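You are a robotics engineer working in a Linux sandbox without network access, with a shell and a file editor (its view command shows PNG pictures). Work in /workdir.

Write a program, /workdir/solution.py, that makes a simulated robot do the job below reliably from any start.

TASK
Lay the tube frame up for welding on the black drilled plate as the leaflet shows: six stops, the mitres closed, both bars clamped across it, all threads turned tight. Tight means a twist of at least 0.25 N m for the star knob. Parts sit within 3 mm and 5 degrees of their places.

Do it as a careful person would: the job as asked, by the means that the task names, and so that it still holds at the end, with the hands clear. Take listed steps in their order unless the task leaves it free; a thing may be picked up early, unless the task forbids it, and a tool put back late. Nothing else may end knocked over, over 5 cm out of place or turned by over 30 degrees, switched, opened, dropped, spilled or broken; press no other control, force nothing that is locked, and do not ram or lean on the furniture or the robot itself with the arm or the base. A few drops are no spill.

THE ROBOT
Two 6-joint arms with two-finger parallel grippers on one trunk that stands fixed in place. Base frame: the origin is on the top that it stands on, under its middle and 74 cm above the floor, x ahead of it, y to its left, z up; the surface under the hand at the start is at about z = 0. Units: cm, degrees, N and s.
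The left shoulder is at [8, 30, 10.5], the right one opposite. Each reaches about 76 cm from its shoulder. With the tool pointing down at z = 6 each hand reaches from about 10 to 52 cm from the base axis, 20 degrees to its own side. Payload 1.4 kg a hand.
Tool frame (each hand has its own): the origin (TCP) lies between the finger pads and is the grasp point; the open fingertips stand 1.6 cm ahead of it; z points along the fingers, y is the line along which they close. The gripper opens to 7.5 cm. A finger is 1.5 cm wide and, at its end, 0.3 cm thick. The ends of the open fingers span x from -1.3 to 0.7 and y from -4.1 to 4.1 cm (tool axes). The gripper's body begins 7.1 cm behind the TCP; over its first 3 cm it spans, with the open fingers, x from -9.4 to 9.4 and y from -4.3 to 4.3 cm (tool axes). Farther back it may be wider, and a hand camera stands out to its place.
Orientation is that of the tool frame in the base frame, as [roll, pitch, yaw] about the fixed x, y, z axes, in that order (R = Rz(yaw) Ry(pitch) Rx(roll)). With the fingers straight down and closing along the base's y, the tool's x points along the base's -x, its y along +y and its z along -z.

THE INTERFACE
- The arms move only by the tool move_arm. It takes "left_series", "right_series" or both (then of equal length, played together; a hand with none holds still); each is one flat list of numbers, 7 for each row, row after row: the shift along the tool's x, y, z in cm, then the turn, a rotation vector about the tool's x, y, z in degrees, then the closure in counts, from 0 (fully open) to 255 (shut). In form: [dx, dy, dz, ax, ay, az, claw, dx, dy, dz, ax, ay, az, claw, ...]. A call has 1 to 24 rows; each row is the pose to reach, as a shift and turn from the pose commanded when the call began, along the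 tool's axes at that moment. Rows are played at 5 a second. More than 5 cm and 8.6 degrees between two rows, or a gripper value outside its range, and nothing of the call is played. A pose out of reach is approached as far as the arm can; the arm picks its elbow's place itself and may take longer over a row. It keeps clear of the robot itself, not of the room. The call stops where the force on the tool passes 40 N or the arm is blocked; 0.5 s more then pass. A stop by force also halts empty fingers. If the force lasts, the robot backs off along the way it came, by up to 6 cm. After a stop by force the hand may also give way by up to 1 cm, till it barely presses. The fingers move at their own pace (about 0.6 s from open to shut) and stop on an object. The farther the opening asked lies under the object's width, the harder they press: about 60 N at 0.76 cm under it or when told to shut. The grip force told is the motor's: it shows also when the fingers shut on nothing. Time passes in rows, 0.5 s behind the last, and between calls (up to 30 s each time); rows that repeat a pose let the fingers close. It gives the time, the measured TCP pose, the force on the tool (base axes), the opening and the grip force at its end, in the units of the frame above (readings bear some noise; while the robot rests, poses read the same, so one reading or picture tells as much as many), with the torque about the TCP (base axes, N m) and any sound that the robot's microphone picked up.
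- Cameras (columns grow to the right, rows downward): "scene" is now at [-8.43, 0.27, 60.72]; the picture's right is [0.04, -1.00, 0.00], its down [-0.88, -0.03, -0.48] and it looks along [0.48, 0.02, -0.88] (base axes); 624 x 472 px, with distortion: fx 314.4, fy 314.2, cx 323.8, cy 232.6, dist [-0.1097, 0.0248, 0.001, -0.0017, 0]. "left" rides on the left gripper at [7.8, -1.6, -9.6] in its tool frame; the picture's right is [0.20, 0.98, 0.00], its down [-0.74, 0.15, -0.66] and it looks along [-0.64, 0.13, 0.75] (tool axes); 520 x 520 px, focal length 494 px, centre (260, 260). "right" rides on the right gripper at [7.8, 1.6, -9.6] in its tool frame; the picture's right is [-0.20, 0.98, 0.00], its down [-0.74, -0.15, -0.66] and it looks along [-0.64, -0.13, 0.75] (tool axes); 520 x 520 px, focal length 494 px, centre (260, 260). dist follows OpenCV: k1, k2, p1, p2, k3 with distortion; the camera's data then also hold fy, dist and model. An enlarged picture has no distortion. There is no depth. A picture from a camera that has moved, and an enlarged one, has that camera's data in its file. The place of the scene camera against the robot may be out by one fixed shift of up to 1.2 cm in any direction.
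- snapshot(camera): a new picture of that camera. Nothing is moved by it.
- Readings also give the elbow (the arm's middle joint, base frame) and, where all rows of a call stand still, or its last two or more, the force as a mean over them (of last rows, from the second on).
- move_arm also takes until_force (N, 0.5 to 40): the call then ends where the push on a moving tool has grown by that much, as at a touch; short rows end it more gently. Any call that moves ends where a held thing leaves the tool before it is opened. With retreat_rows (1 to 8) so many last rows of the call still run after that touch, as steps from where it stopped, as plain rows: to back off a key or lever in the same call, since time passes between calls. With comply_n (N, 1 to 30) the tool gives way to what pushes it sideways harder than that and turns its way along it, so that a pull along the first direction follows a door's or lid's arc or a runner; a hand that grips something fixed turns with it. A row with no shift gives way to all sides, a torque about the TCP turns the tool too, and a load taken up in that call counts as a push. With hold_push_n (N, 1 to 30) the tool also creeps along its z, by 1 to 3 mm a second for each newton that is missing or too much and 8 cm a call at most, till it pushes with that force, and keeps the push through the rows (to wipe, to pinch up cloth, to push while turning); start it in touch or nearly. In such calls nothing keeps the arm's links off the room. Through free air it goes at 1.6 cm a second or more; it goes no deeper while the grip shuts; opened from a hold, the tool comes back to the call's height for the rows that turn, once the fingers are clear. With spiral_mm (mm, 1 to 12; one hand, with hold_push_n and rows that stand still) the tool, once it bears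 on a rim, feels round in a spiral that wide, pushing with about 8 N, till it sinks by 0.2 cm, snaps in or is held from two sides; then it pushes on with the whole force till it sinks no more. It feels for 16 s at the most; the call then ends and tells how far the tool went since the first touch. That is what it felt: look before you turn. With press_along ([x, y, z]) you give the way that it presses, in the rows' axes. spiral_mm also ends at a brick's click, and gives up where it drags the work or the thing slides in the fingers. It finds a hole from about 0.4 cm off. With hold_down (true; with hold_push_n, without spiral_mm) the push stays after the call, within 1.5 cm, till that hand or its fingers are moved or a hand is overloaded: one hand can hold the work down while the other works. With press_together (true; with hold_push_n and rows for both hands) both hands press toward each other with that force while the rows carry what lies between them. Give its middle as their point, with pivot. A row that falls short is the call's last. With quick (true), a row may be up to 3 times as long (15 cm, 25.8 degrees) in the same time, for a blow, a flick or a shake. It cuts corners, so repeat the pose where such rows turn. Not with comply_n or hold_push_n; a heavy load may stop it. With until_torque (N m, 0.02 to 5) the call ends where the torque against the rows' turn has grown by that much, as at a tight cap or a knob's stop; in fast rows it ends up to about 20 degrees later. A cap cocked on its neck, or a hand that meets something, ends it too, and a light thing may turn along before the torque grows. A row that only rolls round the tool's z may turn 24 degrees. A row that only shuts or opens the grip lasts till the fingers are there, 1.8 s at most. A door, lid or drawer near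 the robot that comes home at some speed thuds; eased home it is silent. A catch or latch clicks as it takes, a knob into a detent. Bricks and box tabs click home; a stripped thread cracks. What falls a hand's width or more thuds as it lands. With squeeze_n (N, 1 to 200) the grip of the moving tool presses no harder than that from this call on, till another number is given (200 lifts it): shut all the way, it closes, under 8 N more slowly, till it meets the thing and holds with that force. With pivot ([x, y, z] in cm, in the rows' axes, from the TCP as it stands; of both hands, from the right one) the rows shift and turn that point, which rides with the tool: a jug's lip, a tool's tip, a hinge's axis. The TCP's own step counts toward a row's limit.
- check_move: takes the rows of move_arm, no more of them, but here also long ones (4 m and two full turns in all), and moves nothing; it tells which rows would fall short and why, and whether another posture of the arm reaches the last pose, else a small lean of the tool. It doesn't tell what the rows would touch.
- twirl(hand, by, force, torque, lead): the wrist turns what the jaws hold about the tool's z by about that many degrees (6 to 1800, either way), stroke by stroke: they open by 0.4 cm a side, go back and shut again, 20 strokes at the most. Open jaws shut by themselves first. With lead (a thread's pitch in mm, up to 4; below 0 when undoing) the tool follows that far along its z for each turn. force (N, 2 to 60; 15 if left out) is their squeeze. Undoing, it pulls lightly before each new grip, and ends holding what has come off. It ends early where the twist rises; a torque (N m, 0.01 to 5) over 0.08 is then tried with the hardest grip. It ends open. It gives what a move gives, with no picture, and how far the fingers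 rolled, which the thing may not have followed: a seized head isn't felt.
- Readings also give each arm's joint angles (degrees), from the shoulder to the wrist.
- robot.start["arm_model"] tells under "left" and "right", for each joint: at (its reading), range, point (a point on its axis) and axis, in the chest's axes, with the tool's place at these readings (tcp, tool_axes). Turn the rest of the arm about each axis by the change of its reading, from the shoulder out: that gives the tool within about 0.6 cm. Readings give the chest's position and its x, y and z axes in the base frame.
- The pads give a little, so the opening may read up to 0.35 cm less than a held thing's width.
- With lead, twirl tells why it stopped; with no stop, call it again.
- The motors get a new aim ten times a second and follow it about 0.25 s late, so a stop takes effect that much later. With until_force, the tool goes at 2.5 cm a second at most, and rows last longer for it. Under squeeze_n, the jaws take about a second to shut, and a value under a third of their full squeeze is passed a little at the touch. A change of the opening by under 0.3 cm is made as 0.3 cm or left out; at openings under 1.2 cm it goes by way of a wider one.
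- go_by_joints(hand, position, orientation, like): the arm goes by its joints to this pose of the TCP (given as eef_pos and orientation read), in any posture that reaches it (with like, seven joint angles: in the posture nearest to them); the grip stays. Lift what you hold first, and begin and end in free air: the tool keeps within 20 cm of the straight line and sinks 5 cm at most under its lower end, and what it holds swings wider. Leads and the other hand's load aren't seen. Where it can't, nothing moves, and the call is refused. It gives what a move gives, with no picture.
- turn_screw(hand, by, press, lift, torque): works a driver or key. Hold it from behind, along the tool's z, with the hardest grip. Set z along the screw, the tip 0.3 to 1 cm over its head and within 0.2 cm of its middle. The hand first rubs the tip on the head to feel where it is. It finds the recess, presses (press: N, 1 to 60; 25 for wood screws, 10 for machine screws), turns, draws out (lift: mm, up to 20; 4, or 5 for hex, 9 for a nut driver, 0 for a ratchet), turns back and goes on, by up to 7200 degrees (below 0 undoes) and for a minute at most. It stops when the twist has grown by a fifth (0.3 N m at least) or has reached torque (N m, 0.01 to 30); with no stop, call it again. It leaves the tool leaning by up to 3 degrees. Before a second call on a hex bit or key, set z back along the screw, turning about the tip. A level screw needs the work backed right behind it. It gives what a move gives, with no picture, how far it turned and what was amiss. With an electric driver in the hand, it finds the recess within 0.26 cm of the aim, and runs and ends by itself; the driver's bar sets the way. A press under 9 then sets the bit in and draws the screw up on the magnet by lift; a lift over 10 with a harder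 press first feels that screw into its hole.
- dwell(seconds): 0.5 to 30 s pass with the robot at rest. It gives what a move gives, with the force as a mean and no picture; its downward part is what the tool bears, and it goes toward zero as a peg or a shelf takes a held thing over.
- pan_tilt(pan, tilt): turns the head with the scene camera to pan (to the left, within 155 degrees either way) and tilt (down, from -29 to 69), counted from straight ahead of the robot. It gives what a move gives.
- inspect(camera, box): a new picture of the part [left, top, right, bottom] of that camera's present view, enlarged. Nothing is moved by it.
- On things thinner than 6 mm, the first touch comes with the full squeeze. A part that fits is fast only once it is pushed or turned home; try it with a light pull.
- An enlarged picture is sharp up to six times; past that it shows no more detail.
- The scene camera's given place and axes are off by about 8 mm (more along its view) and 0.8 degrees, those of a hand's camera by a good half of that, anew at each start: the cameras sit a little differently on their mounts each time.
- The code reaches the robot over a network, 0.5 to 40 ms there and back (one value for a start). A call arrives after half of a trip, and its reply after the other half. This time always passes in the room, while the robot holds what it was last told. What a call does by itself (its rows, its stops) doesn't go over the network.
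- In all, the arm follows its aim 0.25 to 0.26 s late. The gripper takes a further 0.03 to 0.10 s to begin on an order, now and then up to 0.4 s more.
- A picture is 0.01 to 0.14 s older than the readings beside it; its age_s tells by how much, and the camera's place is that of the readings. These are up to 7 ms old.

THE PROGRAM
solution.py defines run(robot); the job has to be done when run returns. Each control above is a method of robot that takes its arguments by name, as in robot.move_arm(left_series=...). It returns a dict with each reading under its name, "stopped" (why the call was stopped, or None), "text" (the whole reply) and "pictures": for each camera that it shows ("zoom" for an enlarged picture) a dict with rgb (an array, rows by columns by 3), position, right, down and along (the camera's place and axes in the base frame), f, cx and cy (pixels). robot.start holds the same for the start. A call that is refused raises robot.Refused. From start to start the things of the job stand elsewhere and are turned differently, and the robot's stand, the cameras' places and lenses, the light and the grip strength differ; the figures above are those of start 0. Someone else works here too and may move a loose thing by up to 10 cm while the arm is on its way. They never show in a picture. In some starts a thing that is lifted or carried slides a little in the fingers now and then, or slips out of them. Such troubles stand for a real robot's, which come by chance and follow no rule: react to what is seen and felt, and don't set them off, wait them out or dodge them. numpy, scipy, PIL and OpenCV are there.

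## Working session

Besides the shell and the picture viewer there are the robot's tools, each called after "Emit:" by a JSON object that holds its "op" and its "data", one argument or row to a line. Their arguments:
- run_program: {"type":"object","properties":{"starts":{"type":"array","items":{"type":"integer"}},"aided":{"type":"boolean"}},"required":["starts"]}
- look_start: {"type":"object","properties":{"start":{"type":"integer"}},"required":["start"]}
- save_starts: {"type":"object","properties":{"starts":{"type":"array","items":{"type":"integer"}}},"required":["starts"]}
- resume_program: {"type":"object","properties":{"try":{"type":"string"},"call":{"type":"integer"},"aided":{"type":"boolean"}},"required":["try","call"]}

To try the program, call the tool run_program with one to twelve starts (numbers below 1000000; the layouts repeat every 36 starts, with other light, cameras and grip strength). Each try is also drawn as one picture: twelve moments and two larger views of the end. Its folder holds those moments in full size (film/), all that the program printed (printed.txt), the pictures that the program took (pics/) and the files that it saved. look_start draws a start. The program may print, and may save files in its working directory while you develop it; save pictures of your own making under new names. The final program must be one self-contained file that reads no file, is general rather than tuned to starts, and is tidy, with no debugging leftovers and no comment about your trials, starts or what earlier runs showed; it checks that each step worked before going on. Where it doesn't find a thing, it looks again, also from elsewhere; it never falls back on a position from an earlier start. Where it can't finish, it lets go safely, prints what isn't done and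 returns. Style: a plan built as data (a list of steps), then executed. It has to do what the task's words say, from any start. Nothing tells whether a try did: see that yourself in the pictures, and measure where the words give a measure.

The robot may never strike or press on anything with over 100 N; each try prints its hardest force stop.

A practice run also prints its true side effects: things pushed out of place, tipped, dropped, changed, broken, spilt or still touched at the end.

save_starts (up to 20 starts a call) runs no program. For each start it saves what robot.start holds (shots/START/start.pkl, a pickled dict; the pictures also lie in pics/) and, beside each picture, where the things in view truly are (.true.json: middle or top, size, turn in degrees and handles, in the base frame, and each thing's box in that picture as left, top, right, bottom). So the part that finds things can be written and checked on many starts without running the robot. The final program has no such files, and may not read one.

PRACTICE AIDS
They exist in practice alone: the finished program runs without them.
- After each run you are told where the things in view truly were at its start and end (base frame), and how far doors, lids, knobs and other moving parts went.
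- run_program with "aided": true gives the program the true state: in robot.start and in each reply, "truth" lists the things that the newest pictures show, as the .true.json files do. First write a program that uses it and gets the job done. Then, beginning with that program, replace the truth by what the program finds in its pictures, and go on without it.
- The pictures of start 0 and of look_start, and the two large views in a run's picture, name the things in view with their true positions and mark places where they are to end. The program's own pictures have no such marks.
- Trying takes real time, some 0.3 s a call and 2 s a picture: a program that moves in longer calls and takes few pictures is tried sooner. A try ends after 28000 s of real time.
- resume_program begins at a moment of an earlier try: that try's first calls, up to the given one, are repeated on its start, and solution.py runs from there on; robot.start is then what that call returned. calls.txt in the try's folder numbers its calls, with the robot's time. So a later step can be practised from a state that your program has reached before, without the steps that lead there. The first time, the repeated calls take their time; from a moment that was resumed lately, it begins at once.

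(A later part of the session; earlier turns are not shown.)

```bash
cd /workdir/dev; cat parts/j_plan.py
```

```text
# ---------------------------------------------------------------- the steps

MOST_SETBACKS = 30
CLOSED_GAP = 0.12


def seen_from_head(bench, key):
    """A placed part as enlarged scene pictures show it now."""
    part = bench.placed[key]
    views = head_views(bench, part)
    found = measure(part, SLOTS[key[0]][key[1]], views)
    trace("head", found, *views, offset_from(found, SLOTS[key[0]][key[1]]))
    return found


def covered(bench, kind):
    """Whether a part lies on top of those of this kind."""
    return kind.oblong and any(other is KNOB or other is BAR and kind is not BAR for other, _ in bench.placed)


def survey(bench):
    """With both arms out of the way, checks what has been placed and finds all that lies loose."""
    bench.use(None)
    view = bench.head.panorama()
    bench.head.register(view, FINE_DOUBT)
    for key in [key for key in bench.placed if key[0] is not KNOB or key[1] not in bench.tight]:
        found = seen_from_head(bench, key)
        if is_seated(found, SLOTS[key[0]][key[1]]):
            bench.placed[key] = found
        elif found.seen > 0.3 and not covered(bench, key[0]):
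            del bench.placed[key]
    bench.take_stock(view)
    for part in [part for part in bench.loose if part.kind in SLOTS]:
        for number, slot in enumerate(SLOTS[part.kind]):
            if is_seated(part, slot):
                bench.loose.remove(part)
                bench.placed[part.kind, number] = part


def calibrate(bench, side):
    bench.calibrate(bench.arms[side])


def find_all(bench):
    if bench.missing():
        bench.search(list(KIT) + [BLOCK])


def lay_all(bench, kind):
    """Brings every part of a kind into a slot, by way of a spot between where one grip cannot do it."""
    for _ in range(4 * KIT[kind] + 20):
        if all((kind, number) in bench.placed for number in range(KIT[kind])):
            return
        if not bench.carry and not any(part.kind is kind for part in bench.loose):
            bench.search([kind])
        carry = plan_carry(bench, kind) or plan_clearing(bench, kind)
        if not carry:
            bench.disturbed = True
            drag_out(bench, kind)
            survey(bench)
            continue
        trace("carry", kind.name, carry.arm.side, carry.number, carry.cost, carry.part.frame[:3, 3], carry.slot[:3, 3],
              carry.arm.joints_at(carry.grasp).round(), carry.arm.joints_at(carry.release).round(), carry.opening)
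        if not bench.carry:
            try:
                grip(bench, carry)
            except Barred:
                continue
            rise(carry.arm, 6.0)
        deliver(bench, carry)
        if carry.part.kind is not PIN and carry.slot[2, 2] < 0.99:
            bench.disturbed = True
            survey(bench)
        checkpoint(bench, kind.name)
    raise Setback(f"a {kind.name} does not get to its place")


def true_up(bench, kind, setter, within):
    """Sets right each beam whose miss along, across or in heading is beyond these."""
    for number, slot in 2 * list(enumerate(SLOTS[kind])):
        if not covered(bench, kind) and (np.abs(offset_from(bench.placed[kind, number], slot)[[0, 1, 5]]) > within).any():
            arm = regrip(bench, kind, number)
            setter(bench, arm, slot, aim_at(bench, arm, slot))
            leave_in(bench, arm, number)


def mitre_gap(bench, slot, end):
    """Width of the dark line in the mitre at one end of a short tube's slot."""
    corner = slot @ flat_pose(7.45 * end, 0, 2.5, -45 if end > 0 else 45)
    view = bench.head.zoom(corner[:3, 3], 4)
    profile = np.median(sample(view.grey, view.project(apply(corner, level_grid((-1, -0.8), (1, 0.8), 0, 50)))), 0)
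    steel = min(np.median(profile[:15]), np.median(profile[-15:]))
    return ramp(1 - profile / steel, 0.1, 0.5).sum() / 50


def between_mitres(bench, part, behind, ahead):
    """A short tube shifted along itself to where it leaves these gaps to the long tubes, which hide its ends."""
    tubes = solids_of(other for other in bench.placed.values() if other.kind is LONG_TUBE)
    first, second = distance_to(tubes, apply(part.frame, [(7.45 * end, 0, 1.25) for end in (-1, 1)]))
    return Part(part.kind, part.frame @ pose(X * (behind - ahead - first + second) / math.sqrt(2)), part.support)


def close_mitres(bench):
    """Slides each short tube toward whichever of its mitres gapes, as far as its place allows."""
    for number, slot in 2 * list(enumerate(SLOTS[SHORT_TUBE])) * (not covered(bench, SHORT_TUBE)):
        bench.use(None)
        behind, ahead = (mitre_gap(bench, slot, end) for end in (-1, 1))
        bench.placed[SHORT_TUBE, number] = between_mitres(bench, seen_from_head(bench, (SHORT_TUBE, number)), behind, ahead)
        now = offset_from(bench.placed[SHORT_TUBE, number], slot)[:2]
        wanted = now + np.array([ahead - behind, ahead + behind]) / math.sqrt(2) + (0, 0.03)
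        wanted *= min(1.0, 0.24 / norm(wanted))
        trace("mitres", number, behind, ahead, now, wanted)
        if max(behind, ahead) > CLOSED_GAP and norm(wanted - now) > 0.07 or norm(now) > 0.29:
            arm = regrip(bench, SHORT_TUBE, number)
            work_in(arm, slot, off(slot, *wanted) @ aim_at(bench, arm, slot))
            leave_in(bench, arm, number)
    checkpoint(bench, "mitres")


def tighten_all(bench):
    for number in range(KIT[KNOB]):
        if number not in bench.tight:
            tighten(bench, number)


def check_work(bench):
    """With the hands clear, looks at every placed part once more; gives up on one that is off its place and clamped."""
    bench.use(None)
    for kind, number in bench.placed:
        found, slot = seen_from_head(bench, (kind, number)), SLOTS[kind][number]
        offset = offset_from(found, slot)
        if found.seen > 0.3 and not is_seated(found, slot) and not covered(bench, kind) and not bench.tight:
            raise Setback(f"a {kind.name} has left its place")
        if found.seen > 0.3 and (found.support < 0.45 or norm(offset[:3]) > 0.35 or norm(offset[3:]) > 5) and bench.tight:
            print(f"Not done: {kind.name} {number + 1} seems to be off its place.")


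# ---------------------------------------------------------------- the plan


@dataclass
class Step:
    aim: str
    action: callable
    arguments: tuple = ()


PLAN = [
    Step("look over the bench", survey),
    Step("learn the left arm's errors", calibrate, ("left",)),
    Step("learn the right arm's errors", calibrate, ("right",)),
    Step("find what the head does not see", find_all),
    Step("set the six stops", lay_all, (PIN,)),
    Step("lay the long tubes", lay_all, (LONG_TUBE,)),
    Step("true up the long tubes", true_up, (LONG_TUBE, true_long_tube, (0.14, 0.25, 1.2))),
    Step("lay the short tubes", lay_all, (SHORT_TUBE,)),
    Step("close the mitres", close_mitres),
    Step("check the frame", check_work),
    Step("lay the bars across", lay_all, (BAR,)),
    Step("square the bars", true_up, (BAR, true_bar, (0.3, 0.3, 2.5))),
    Step("start the star knobs", lay_all, (KNOB,)),
    Step("tighten the star knobs", tighten_all),
    Step("check the work", check_work),
]


def first_open(bench, reached):
    """The step to go on with: an earlier one, if a part that it placed has left its slot or may have been pushed."""
    for index, step in enumerate(PLAN[:reached + 1]):
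        if step.action is lay_all and sum(kind in step.arguments for kind, _ in bench.placed) < KIT[step.arguments[0]]:
            return index - (PLAN[index - 1].action is true_up and not bench.carry)
    return reached


def free_hands(bench):
    """Takes the strain off both arms, opens fingers that hold nothing and lifts the hands off the work."""
    for arm in bench.arms.values():
        arm.relax()
        if arm.held and not holds(arm, arm.held):
            arm.held = bench.carry = None
        if not arm.held and arm.claw == 255:
            arm.set_fingers(min(arm.opening + 1.5, FULL_OPENING))
        if arm.tool[2, 3] < 13:
            with suppress(Barred):
                rise(arm, 5.0)


def recover(bench):
    """After a setback: looks round anew, unless a part is still well held."""
    bench.disturbed = True
    free_hands(bench)
    if bench.carry:
        bench.carry.setbacks += 1
    else:
        survey(bench)


def stand_down(bench):
    """Puts by whatever is still held, on the spot if nothing else will do, and parks the arms."""
    for _ in range(3):
        try:
            free_hands(bench)
            if bench.carry:
                carry = bench.carry
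                picks = {carry.arm: pick_reach(bench, carry.arm, carry.part)}
                relay = carry.setbacks < 4 and plan_relay(bench, carry.part, picks, {(carry.arm, 0): picks[carry.arm]})
                carry.setbacks = 4
                deliver(bench, relay) if relay else set_down(bench, carry.arm)
            return bench.use(None)
        except (Setback, bench.robot.Refused) as trouble:
            print(f"While letting go: {trouble}")


def execute(bench, index=0):
    """Works through the plan; gives the steps that are left undone."""
    setbacks, troubled = 0, False
    while index < len(PLAN) and setbacks < MOST_SETBACKS:
        try:
            if troubled:
                recover(bench)
                index, troubled = first_open(bench, index), False
                checkpoint(bench, f"recovered, step {index}")
            trace("STEP", index, PLAN[index].aim, bench.arms["left"].reply["t"], bench.arms["right"].reply["t"])
            PLAN[index].action(bench, *PLAN[index].arguments)
            index += 1
            checkpoint(bench, f"step {index} next")
        except (Setback, bench.robot.Refused) as trouble:
            print(f"While trying to {PLAN[index].aim}: {trouble}")
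            trace("SETBACK", trouble)
            setbacks, troubled = setbacks + 1, True
    return PLAN[index:]


def run(robot):
    try:
        bench = Bench(robot)
    except Setback as trouble:
        print(f"Nothing is done: {trouble}.")
        return
    undone = execute(bench)
    stand_down(bench)
    for step in undone:
        print(f"Not done: {step.aim}.")
```

```bash
cd /workdir/dev; cat parts/i_skills.py
```

```text
# ---------------------------------------------------------------- picking up


def motion(kind, old, new):
    """The least motion that takes a part from one frame to another; a round part keeps its spin, a bar either end."""
    if kind is BAR and old[:3, 0] @ new[:3, 0] < 0:
        new = new @ hinge(2, 180)
    if kind.oblong:
        return new @ inverse(old)
    return pose(new[:3, 3], turn_onto(old[:3, 2], new[:3, 2])) @ pose(-old[:3, 3])


def hover(bench, arm, tool, heights, back=0.0):
    """Travels to the first of these heights over a pose where the arm has room; back draws the hand away from it too."""
    aways = [way_out(tool) - share * back * tool[:3, 2] * (1, 1, 0) * (tool[2, 0] < 0) for share in (1, 0)]
    postures = arm.joints_near(np.array([shifted(tool, height * away) for away in aways for height in heights]))
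    postures = postures[joint_room(postures) > 0]
    if not len(postures):
        raise Setback(f"the {arm.side} hand cannot get over its aim")
    bench.travel(arm, postures[np.minimum(arm.clearances(postures, bench.tall_solids(arm)).min(1), 1.5).argmax()])


def rise(arm, height, stride=1.0):
    """Lifts the hand straight off, as far toward that height as the arm reaches."""
    tool = arm.tool
    goals = np.array([shifted(tool, way_out(tool) * height * share) for share in np.linspace(1, 0.1, 10)])
    arm.slide(goals[(joint_room(arm.joints_near(goals)) > 0).argmax()], stride)


def lies_otherwise(bench, part, view):
    """The best fit, resting in any way, of a part that a view does not bear out well; none where nothing fits."""
    point = apply(part.frame, anchor_of(part.kind))
    relief = relief_of(other for other in bench.parts() if other is not part)
    rivals = strays_at(view, part.kind, point, heading(part.frame[:3, 0]), relief)
    return max((rival for rival in rivals if rival.seen > 0.15), key=lambda rival: rival.support + 0.2 * rival.colour, default=None)


def refind(bench, arm, part):
    """Looks at a loose part from the hand and gives the motion by which its place has been put right."""
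    view = arm.look(bench.solids([part]))
    trials = [refit(trial, view, window) for trial in spins_of(part) for window in (0.0, 0.7, 1.5)]
    found = max(trials, key=lambda trial: trial.support + 0.15 * (trial.colour + trial.ends) - 0.05 * norm(trial.middle - part.middle))
    trace("refind", found, view, found.frame[:3, 3] - part.frame[:3, 3])
    if found.seen < 0.15:
        return np.eye(4)
    other = sized(found, view)
    if other.kind is not part.kind and part in bench.loose:
        bench.loose.remove(part)
        bench.enrol([other])
        raise Barred(f"what was taken for a {part.kind.name} is a {other.kind.name}")
    other = bench.disturbed and part in bench.loose and found.support < 0.8 and lies_otherwise(bench, part, view)
    if other:
        trace("otherwise", other, view, other.tilt, other.middle - part.middle)
    if other and other.support > max(found.support + 0.1, 0.7) and other.colour > 0.5:
        part.frame = other.frame
        raise Barred(f"a {part.kind.name} lies otherwise than it seemed")
    if found.support + 0.2 * found.colour < 0.68 or norm(found.middle - part.middle) > 1.5:
        bench.phantoms.append(part)
        raise Setback(f"a {part.kind.name} is not where it was")
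    change, part.frame = motion(part.kind, part.frame, found.frame), found.frame
    return change


def centred(part, tool):
    """The part in the tool's frame, once the shut pads have squared it."""
    frame = inverse(tool) @ part.frame
    across = frame[:3, 2] if abs(frame[1, 2]) > 0.7 else frame[:3, 1] if part.kind.oblong else Y - frame[:3, 2] * frame[1, 2]
    frame = pose(rotation=turn_onto(across * np.sign(across[1]), Y)) @ frame
    return Part(part.kind, shifted(frame, -Y * apply(frame, part.kind.middle)[1]))


def width_of(held):
    return float(span(held.kind, inverse(held.frame)))


def holds(arm, held):
    return -0.6 < arm.opening - width_of(held) < 0.35


def check_grip(arm, held):
    if not holds(arm, held):
        raise Setback(f"the {arm.side} hand does not hold the {held.kind.name}")


def get_round(bench, move):
    """Brings the open fingers round the part of a carry or a drag, whose grasp is put right on the way."""
    arm, part, grasp = move.arm, move.part, move.grasp
    bench.use(arm)
    arm.set_fingers(move.opening)
    bench.failures.append(grasp)
    hover(bench, arm, grasp, (7, 6, HOVER), back=1.0)
    grasp = refind(bench, arm, part) @ grasp
    bench.failures[-1] = grasp
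    if not arm.allows(arm.joints_near(np.array([raised(grasp, height) for height in (HOVER - 0.7, 2, 0)]))):
        raise Barred(f"the {arm.side} hand would meet the robot at the {part.kind.name}")
    hover(bench, arm, grasp, (HOVER, HOVER - 0.7))
    up = way_out(grasp)
    top = apply(part.frame, part.kind.skin)
    top = top[np.linalg.norm((top - grasp[:3, 3])[:, :2], axis=1) < 4]
    entry = min(((top - grasp[:3, 3]) @ up).max() + FINGER_TIP + 0.3, HOVER - RUN_UP)
    for _ in range(3):
        arm.stroke(shifted(grasp, entry * up), up, [grasp])
        grasp = refind(bench, arm, part) @ grasp
        across = grasp[:3, 1]
        miss = (arm.tool - grasp)[:3, 3] @ np.column_stack([np.cross(across, up), across, up])
        trace("miss", miss)
        if (np.abs(miss) < (0.6 if part.kind.oblong else 0.3, 0.25, 0.35)).all():
            break
        if miss[2] < 0.5:
            arm.take_up(grasp)
        rise(arm, entry)
    else:
        raise Setback(f"the fingers do not get round the {part.kind.name}")
    move.grasp = grasp


def grip(bench, carry):
    """Takes hold of a part where it lies."""
    arm, part = carry.arm, carry.part
    get_round(bench, carry)
    held = centred(part, arm.tool)
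    arm.set_fingers(0.0, 5)
    trace("grip", arm.opening, arm.reply[arm.side + "_grasp_force"])
    check_grip(arm, held)
    arm.held, bench.carry = held, carry
    bench.loose = [other for other in bench.loose if other is not part]
    bench.placed = {key: other for key, other in bench.placed.items() if other is not part}
    bench.failures.pop()


def drag_out(bench, kind):
    """Drags a part of this kind that no proper grip gets at to where one may."""
    drag = min((drag for part in bench.loose if part.kind is kind and not bench.carry for arm in bench.arms.values()
                for drag in plan_drags(bench, arm, part)), key=lambda drag: drag.cost, default=None)
    if not drag or np.isinf(drag.cost):
        bench.phantoms += [part for part in bench.loose if part.kind is kind]
        raise Setback(f"no {kind.name} is found that can be brought to its place")
    trace("drag", drag.cost, drag.arm.side, drag.grasp[:3, 3], (drag.route[-1] @ drag.grasp)[:3, 3], drag.opening, drag.arm.joints_at(drag.grasp).round())
    get_round(bench, drag)
    drag.arm.set_fingers(0.0, 5)
    trace("pinch", drag.arm.opening)
    drag.arm.follow(drag.arm.line([drag.arm.tool, *drag.route @ drag.grasp], 0.6))
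    drag.arm.set_fingers(drag.opening)
    rise(drag.arm, 6.0)


def head_views(bench, part):
    """Enlarged scene pictures of a part: one, or one of either end of a long tube."""
    length = part.kind.size[0]
    spans = [(sign * (length / 2 - 3), 7) for sign in (-1, 1)] if length > 20 else [(0, max(5, length / 2 + 1.5))]
    views = [bench.head.zoom(apply(part.frame, part.kind.middle + offset * X), reach) for offset, reach in spans]
    for view in views:
        view.screens = bench.solids([part]) + bench.arm_solids()
    return views


def between_ends(part, views):
    """A beam shifted along itself to where the head sees its ends, if it does."""
    trials = [Part(part.kind, part.frame @ pose(X * shift)) for shift in (0, -0.9, 0.9)]
    found = max((fit_part(trial, views, (0.4, 0.05, 0.05, 0.1, 0.2, 0.2), trial.frame, (0.45, 0.3, 0.15, 0.08)) for trial in trials),
                key=lambda trial: trial.support + trial.ends)
    shift = (inverse(part.frame) @ found.frame)[0, 3] if found.ends > 0.6 else 0.0
    return Part(part.kind, part.frame @ pose(X * shift), found.support, ends=found.ends)


def beam_in_hand(part, tool, view, others):
    """A held beam as the hand's view and the head's show it; it may have slid or swung between the pads."""
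    pivot = pose(tool[:3, 3], part.frame[:3, :3])

    def fitted(trial, reaches):
        trial = fit_part(trial, [view], (0.12, 0.06, 0.25, 0.6, 4, 0.6), pivot, reaches)
        return trial, between_ends(trial, others)

    part = between_ends(part, others)
    near, far = fitted(part, (0.15, 0.08))
    if near.support < 0.8:
        swung = [Part(part.kind, nudge_about(pivot, np.array([0, 0, drop, 0, swing, 0])) @ part.frame)
                 for drop in (0.5, 0, -0.5, -1) for swing in range(-40, 41, 5)]
        swung = sorted((fit_part(trial, [view], (0.3, 0.06, 0.25, 0.6, 4, 0.6), pivot) for trial in swung), key=lambda trial: -trial.support)
        best = max((fitted(trial, (0.15, 0.08)) for trial in swung[:6]), key=lambda pair: pair[0].support + pair[1].support)
        if best[0].support + best[1].support > near.support + far.support + 0.12:
            near, far = best
    trace("ends", far, *others, far.ends)
    return Part(part.kind, far.frame, near.support)


def round_in_hand(part, tool, view):
    """A held pin or knob as the hand's view shows it; seen end on, a slight swing between the pads does not show."""
    part = Part(part.kind, tool @ centred(part, tool).frame)
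    end_on = angle_between(part.frame[:3, 2], view.frame[:3, 3] - part.middle) < 22
    spread = (0.25, 0.06, 0.25, 0.6, 0.3 if end_on else 4, 8 if part.kind is KNOB else 0.6)
    found = max((fit_part(trial, [view], spread, tool) for trial in spins_of(part)), key=lambda trial: trial.merit)
    if found.support < (0.65 if end_on else 0.8):
        swung = [Part(part.kind, nudge_about(tool, np.array([0, 0, drop, 0, swing, 0])) @ part.frame)
                 for drop in (-0.5, 0.5, 1.5) for swing in range(-50, 51, 10)]
        swung = [Part(part.kind, tool @ centred(slide_part(trial, view, 1.5, view.frame[:3, 2]), tool).frame) for trial in swung]
        cocked = [Part(part.kind, nudge_about(tool, np.array([0, 0, 0.15, cock, swing, 0])) @ found.frame)
                  for cock in (-12, -4, 4, 12) for swing in (-5, 0, 5)]
        others = [fit_part(trial, [view], spread, tool) for trial in swung]
        others += [fit_part(trial, [view], np.maximum(spread, (0, 0.15, 0, 3, 3, 0)), tool) for trial in cocked]
        found = max([found] + others, key=lambda trial: trial.merit + 0.08 * (trial is found))
    return found


def inspect_load(bench, arm, view):
    """Finds anew how the part sits in the fingers; gives it as it hangs in the room."""
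    check_grip(arm, arm.held)
    tool = view.frame @ inverse(arm.camera) @ arm.tool
    part = Part(arm.held.kind, tool @ arm.held.frame)
    found = beam_in_hand(part, tool, view, head_views(bench, part)) if part.kind.oblong else round_in_hand(part, tool, view)
    trace("load", found, view, step_of(inverse(tool) @ found.frame @ inverse(arm.held.frame)))
    if found.support > 0.55:
        arm.held = Part(part.kind, inverse(tool) @ found.frame)
    return Part(part.kind, tool @ arm.held.frame)


# ---------------------------------------------------------------- putting down


def aim_at(bench, arm, slot):
    """Looks at the plate and the held part, and gives the tool pose that has the part in the slot."""
    view = bench.sight_plate(arm)
    trace("holes", view.holes, step_of(inverse(arm.camera) @ view.frame))
    part = inspect_load(bench, arm, view)
    return motion(part.kind, part.frame, slot) @ arm.tool


def height_over(arm, goal):
    return arm.tool[2, 3] - goal[2, 3]


def off(slot, along=0.0, inward=0.0, height=0.0, dip=0.0):
    """The motion that takes a part out of its slot by so much, its +x end dipped by so many degrees."""
    return nudge_about(slot, np.array([along, inward, height, 0, dip, 0]))


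def approach(bench, arm, slot, route):
    """Takes the held part along a route of offsets from its slot, once its aim holds at the first of them."""
    goal = aim_at(bench, arm, slot)
    up = (route[0] - route[1]) @ slot[:, 3]
    up = up[:3] / up[2]
    for _ in range(3):
        arm.stroke(route[0] @ goal, up)
        arm.take_up(route[0] @ goal)
        goal = aim_at(bench, arm, slot)
        miss = (arm.tool - route[0] @ goal)[:3, 3]
        trace("aim", miss, arm.trim)
        if norm(miss * (1, 1, 0.6)) < 0.2:
            break
    arm.stroke(route[0] @ goal, up, [offset @ goal for offset in route[1:]], 0.25)
    trace("enter", (arm.tool - route[-1] @ goal)[:3, 3], arm.reply[arm.side + "_force"])
    return goal


def circle(arm, middle, radii):
    """Goes once round a pose, level, at radii that grow from the first to the second."""
    steps = ring(1, 0, 12) * np.linspace(*radii, 12)[:, None]
    arm.follow(arm.joints_at(np.array([shifted(middle, step) for step in steps])))


def press(arm, goal, way, most):
    """Pushes ever harder toward a pose, till the tool is there or the push has grown to most."""
    for force in np.arange(0, most + 0.1, 0.3):
        arm.push = force * way
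        arm.follow(arm.joints_at(goal[None]))
        trace("push", force, (arm.tool - goal)[:3, 3], step_of(inverse(goal) @ arm.tool)[3:])
        if (arm.tool - goal)[:3, 3] @ way > -0.03:
            break


def touch_down(arm, goal):
    """Lowers the held part till it bears on what is under it, with a wiggle where it binds; a pin drops the last of it."""
    for _ in range(3):
        arm.slide(shifted(goal, -0.3 * Z), 0.4)
        trace("down", (arm.tool - goal)[:3, 3], arm.reply[arm.side + "_force"])
        if height_over(arm, goal) < 0.35:
            return
        circle(arm, shifted(goal, -0.7 * Z), (0.3, 0.5))
    if arm.held.kind is not PIN or height_over(arm, goal) > 1.2:
        raise Setback(f"the {arm.held.kind.name} sticks on its way down")


def feel_in(bench, arm, slot, level):
    """Lowers the held part into or onto a round mate that it meets at that height, spiralling on the rim if need be."""
    for attempt in range(4):
        inside = off(slot, height=level - 1.2)
        goal = approach(bench, arm, slot, [off(slot, height=level + 0.4), inside])
        rim = min(height_over(arm, goal), level + 0.2)
        radii = np.linspace(0.1, 0.7 + 0.1 * attempt, 7)
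        for span in zip(radii, radii[1:]):
            if height_over(arm, goal) < level - 0.65 or height_over(arm, goal) < rim - 0.3:
                return touch_down(arm, goal)
            circle(arm, shifted(goal, (rim - 0.55) * Z), span)
            trace("feel", (arm.tool - goal)[:3, 3], arm.reply[arm.side + "_force"])
        rise(arm, 1.5)
    raise Setback(f"the {arm.held.kind.name} does not go into its place")


def settle(bench, arm, slot, goal, within):
    """Sets the held beam down over again till its miss along, across and in heading is within these."""
    bias, level = np.zeros(6), np.array([1, 1, 0, 0, 0, 1])
    for _ in range(6):
        aim = nudge_about(slot, bias) @ goal
        arm.stroke(off(slot, height=0.1) @ aim, Z, [off(slot, height=-0.25) @ aim], 0.3)
        goal = aim_at(bench, arm, slot)
        miss = step_of(inverse(slot) @ arm.tool @ inverse(goal) @ slot)
        trace("settle", miss)
        if (np.abs(miss[level > 0]) < within).all():
            break
        bias -= 0.6 * miss * level
    if height_over(arm, goal) > 0.5:
        raise Setback(f"something lies under the {arm.held.kind.name}")


def work_in(arm, slot, goal):
    """Slides the held short tube to a pose with a dying sway, by which it finds the middle between two mitres."""
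    bias = np.zeros(2)
    for sway in np.linspace(0.25, 0.0, 7):
        arm.follow(arm.joints_near(np.array([off(slot, bias[0] + sway * way, bias[1], -0.1) @ goal for way in (1, 1, -1, -1, 0)])))
        miss = ((goal - arm.tool)[:3, 3] @ slot[:3, :3])[:2]
        trace("work", miss, bias)
        if norm(miss) < 0.05:
            break
        bias += np.clip(miss * (0.4, 0.9), -0.15, 0.15)


def put_by(bench, carry):
    """Sets a part down on the table, where it rights itself if it hangs askew."""
    arm = carry.arm
    goal = aim_at(bench, arm, carry.slot)
    if gap(goal, carry.release)[1] > 12:
        goal = carry.release
    arm.stroke(shifted(goal, 2.5 * Z), Z, [shifted(goal, -0.3 * Z)])
    if height_over(arm, goal) > 0.6:
        arm.slide(shifted(goal, -1.2 * Z), 0.3)


def seat_stop(bench, carry):
    feel_in(bench, carry.arm, carry.slot, PIN_SHANK)


def lay_long_tube(bench, carry):
    arm, slot = carry.arm, carry.slot
    inside = off(slot, inward=0.2, height=STOP_HEIGHT - 1.2)
    goal = approach(bench, arm, slot, [off(slot, inward=0.35, height=STOP_HEIGHT + 0.4), inside])
    if height_over(arm, inside @ goal) > 0.7:
        raise Setback("the long tube does not go down between the stops")
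    true_long_tube(bench, arm, slot, goal)


def true_long_tube(bench, arm, slot, goal):
    """Midway between the plate's ends, and out against the stops."""
    outward = off(slot, inward=-0.13)
    settle(bench, arm, outward @ slot, outward @ goal, (0.08, 0.07, 0.6))


def lay_short_tube(bench, carry):
    """Against its stop with one end dipped, along to that mitre, the other end down, and in till the mitres close."""
    arm, slot = carry.arm, carry.slot
    rooms = {end: joint_room(arm.joints_at(off(slot, height=3.5, dip=DIP * end) @ carry.release)) for end in (-1, 1)}
    end = max(rooms, key=rooms.get)
    route = [off(slot, along * end, inward, height, DIP * end)
             for along, inward, height in ((-0.5, 0.3, 3.7), (-0.5, 0.15, 2.85), (-0.4, -0.35, 2.55), (0.35, -0.35, 2.5))]
    for force in (0.6, 2.4, 4.2):
        goal = approach(bench, arm, slot, route)
        press(arm, off(slot, 0.45 * end, -0.35, 2.5, DIP * end) @ goal, end * slot[:3, 0], force)
        arm.push = np.minimum(1, 0.6 / (norm(arm.push) + 1e-6)) * arm.push
        arm.follow(arm.line([route[-1] @ goal, *(off(slot, 0.45 * end, -0.35, height) @ goal for height in (1.4, 0.5))], 0.3))
        arm.push = np.zeros(3)
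        trace("level", (arm.tool - goal)[:3, 3], step_of(inverse(goal) @ arm.tool)[3:], arm.reply[arm.side + "_force"])
        if height_over(arm, goal) < 1.25:
            break
        rise(arm, 2.5)
    else:
        raise Setback("the short tube does not go down between its stop and the mitres")
    touch_down(arm, off(slot, inward=-0.1) @ goal)
    work_in(arm, slot, off(slot, inward=0.16) @ aim_at(bench, arm, slot))


def lay_bar(bench, carry):
    feel_in(bench, carry.arm, carry.slot, STUD_TOP - TUBE_TOP)


def true_bar(bench, arm, slot, goal):
    settle(bench, arm, slot, goal, (0.2, 0.2, 1.5))


def start_knob(bench, carry):
    """Sets the knob on its stud and turns it on, till it stays there against a light pull."""
    arm, slot = carry.arm, carry.slot
    for _ in range(3):
        goal = approach(bench, arm, slot, [off(slot, height=1.5), off(slot, height=0.5)])
        path = winding_path(arm, shifted(goal, 0.6 * Z), slot[:3, 3])
        if len(path) < 7:
            raise Setback(f"the {arm.side} hand has no room to turn the star knob")
        arm.follow(path[1:], until_torque=WINDING_TORQUE)
        before = arm.tool
        arm.slide(shifted(before, 0.9 * Z), 0.3)
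        trace("pull", len(path), height_over(arm, before), (before - goal)[:3, 3], arm.reply[arm.side + "_force"])
        if height_over(arm, before) < 0.5:
            arm.slide(before, 0.3)
            return
        rise(arm, 1.5)
        hover(bench, arm, carry.release, (HOVER,))
    raise Setback("the star knob does not take the thread")


SETTERS = {PIN: seat_stop, LONG_TUBE: lay_long_tube, SHORT_TUBE: lay_short_tube, BAR: lay_bar, KNOB: start_knob}


def let_go(bench, arm):
    """Opens the fingers and draws them off; gives the part as it is believed to lie."""
    part, width = Part(arm.held.kind, arm.tool @ arm.held.frame, support=0.85, colour=1, seen=1), width_of(arm.held)
    arm.held = bench.carry = None
    bench.loose.append(part)
    arm.relax()
    arm.set_fingers(width + 2 * RELEASE_GAP)
    rise(arm, 6.0, 0.7)
    return part


def set_down(bench, arm):
    """Lowers the held part where it is, till it bears on something, and lets go."""
    for _ in range(40):
        goal = shifted(arm.tool, -Z)
        arm.slide(goal, 0.5)
        if height_over(arm, goal) > 0.6:
            break
    let_go(bench, arm)


def offset_from(part, slot):
    """Shifts and turns of a part from its slot, in the slot's axes."""
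    return step_of(inverse(slot) @ motion(part.kind, slot, part.frame) @ slot)


def measure(part, slot, views):
    """The part fitted as one that has gone into its slot: a beam lies level there, a round part stands on its axis."""
    along, across, height, _, _, yaw = offset_from(part, slot)
    if part.kind.oblong:
        trials = [fit_part(Part(part.kind, slot @ flat_pose(along + shift, across, 0, yaw)), views, (0.3, 0.3, 0.02, 0.1, 0.1, 2))
                  for shift in (0, -0.45, 0.45)]
        return max(trials, key=lambda found: found.support + 0.03 * (found is trials[0]))
    spread = (0.05, 0.05, 0.4, 0.5, 0.5, 10 if part.kind is KNOB else 0.1)
    return max((fit_part(trial, views, spread) for level in (0, max(height, 0.4))
                for trial in spins_of(Part(part.kind, slot @ pose(level * Z)))), key=lambda found: found.support)


def is_seated(part, slot):
    """Whether a part has gone into its slot, if perhaps askew."""
    offset = np.abs(offset_from(part, slot))
    limits = (0.9, 0.9, 0.3, 4, 4, 12) if part.kind.oblong else (0.3, 0.3, 1.4 if part.kind is KNOB else 0.35, 5, 5, 180)
    return part.support > 0.45 and (offset < limits).all()


def leave_in(bench, arm, number):
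    """Lets go of a part in its slot and checks that it lies there; what is in doubt is left for the next survey."""
    part = let_go(bench, arm)
    slot = SLOTS[part.kind][number]
    views = [bench.sight_plate(arm, without=[part])] + (head_views(bench, part) if part.kind.oblong else [])
    found = measure(part, slot, views)
    trace("measure", found, *views, offset_from(found, slot))
    bench.loose.remove(part)
    bench.placed[part.kind, number] = found if is_seated(found, slot) else part
    if not is_seated(found, slot):
        raise Setback(f"the {part.kind.name} is not seen to lie where it was put")


def deliver(bench, carry):
    """Takes the held part to where a carry ends, and leaves it there."""
    arm = carry.arm
    bench.failures.append(carry.release)
    hover(bench, arm, carry.release, (6, HOVER))
    (SETTERS[carry.part.kind] if on_plate(carry.slot[:3, 3]) else put_by)(bench, carry)
    bench.failures.pop()
    if carry.number is None:
        let_go(bench, arm).frame = carry.slot
        bench.failures.append(carry.slot)
    else:
        leave_in(bench, arm, carry.number)


def regrip(bench, kind, number):
    """Takes hold of a part that lies in its slot; gives the arm."""
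    part = bench.placed[kind, number]
    carry = min((carry_of(arm, part, pick, pick) for arm, pick in picks_of(bench, part).items()), key=lambda carry: carry.cost)
    if np.isinf(carry.cost):
        raise Setback(f"the {kind.name} cannot be gripped where it lies")
    grip(bench, carry)
    return carry.arm


# ---------------------------------------------------------------- tightening

WINDING_HEIGHT = BAR_TOP + 3.1
WINDING_OPENING = 6.5
WINDING_TORQUE = 0.3
TIGHT_TORQUE = 0.55


def winding_stroke(bench, arm, stud):
    """The longest stroke in which the hand can turn a knob on this stud: its first pose and its postures."""
    tools = np.array([tool_pose((*stud, WINDING_HEIGHT), yaw) for yaw in np.arange(0, 360, WINDING_STEP)])
    strokes = [(np.eye(4), np.zeros((0, 6)))]
    for tool in tools[joint_room(arm.joints_near(raised(tools, HOVER))) > 0]:
        path = winding_path(arm, tool, tool[:3, 3])
        if len(path):
            strokes.append((tool, path[np.minimum.accumulate(arm.clearances(path, bench.fixtures[-3:]).min(1)) > 1.0]))
    return max(strokes, key=lambda stroke: len(stroke[1]) - stroke[1][:, 3].max(initial=70) / 10)


def holds_twist(arm, path):
    """Turns on in small steps till the soft wrist trails by as much as the wanted twist bends it."""
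    for goal in [posture for pair in zip(path[:6], path[1:]) for posture in np.linspace(*pair, 4)[1:]]:
        arm.follow([goal])
        twist = step_of(inverse(forward(arm.side, arm.posture)) @ forward(arm.side, goal))[5] / SOFTNESS[5]
        trace("twist", twist, arm.reply[arm.side + "_moment"][2])
        if twist > TIGHT_TORQUE and arm.reply[arm.side + "_moment"][2] > TIGHT_TORQUE:
            return True
    return False


def tighten(bench, number):
    """Winds a started knob down, stroke by stroke, till it is tight."""
    knob = bench.placed[KNOB, number]
    strokes = {arm: winding_stroke(bench, arm, STUDS[number]) for arm in bench.arms.values()}
    arm = max(strokes, key=lambda arm: (len(strokes[arm][1]), -norm(apply(bench.base, arm_foot(arm.side))[:2] - STUDS[number])))
    (tool, path), stiff = strokes[arm], False
    if len(path) < 5:
        raise Setback("no hand has room to turn the star knob")
    bench.use(arm)
    arm.set_fingers(WINDING_OPENING)
    hover(bench, arm, tool, (HOVER,))
    bench.sight_plate(arm)
    arm.stroke(shifted(tool, 2.0 * Z), Z, [tool])
    path = winding_path(arm, tool, tool[:3, 3])[:len(path)]
    for _ in range(math.ceil(10 * 360 / WINDING_STEP / len(path))):
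        arm.set_fingers(0.0, 3)
        check_grip(arm, centred(knob, arm.tool))
        if stiff and holds_twist(arm, path):
            bench.tight.add(number)
            break
        stiff = not stiff and not arm.follow(path[1:], until_torque=WINDING_TORQUE)
        trace("wind", len(path), stiff, arm.tool[:3, 3], arm.reply[arm.side + "_moment"][2])
        arm.set_fingers(WINDING_OPENING, 2)
        arm.follow(path[:np.abs(path - arm.q).sum(1).argmin() + 1:3][::-1], quick=True)
    arm.relax()
    arm.set_fingers(WINDING_OPENING)
    rise(arm, 6.0, 0.7)
    if number not in bench.tight:
        bench.loose.append(bench.placed.pop((KNOB, number)))
        raise Setback("the star knob turns without getting tight")
    knob.frame = SLOTS[KNOB][number]
```

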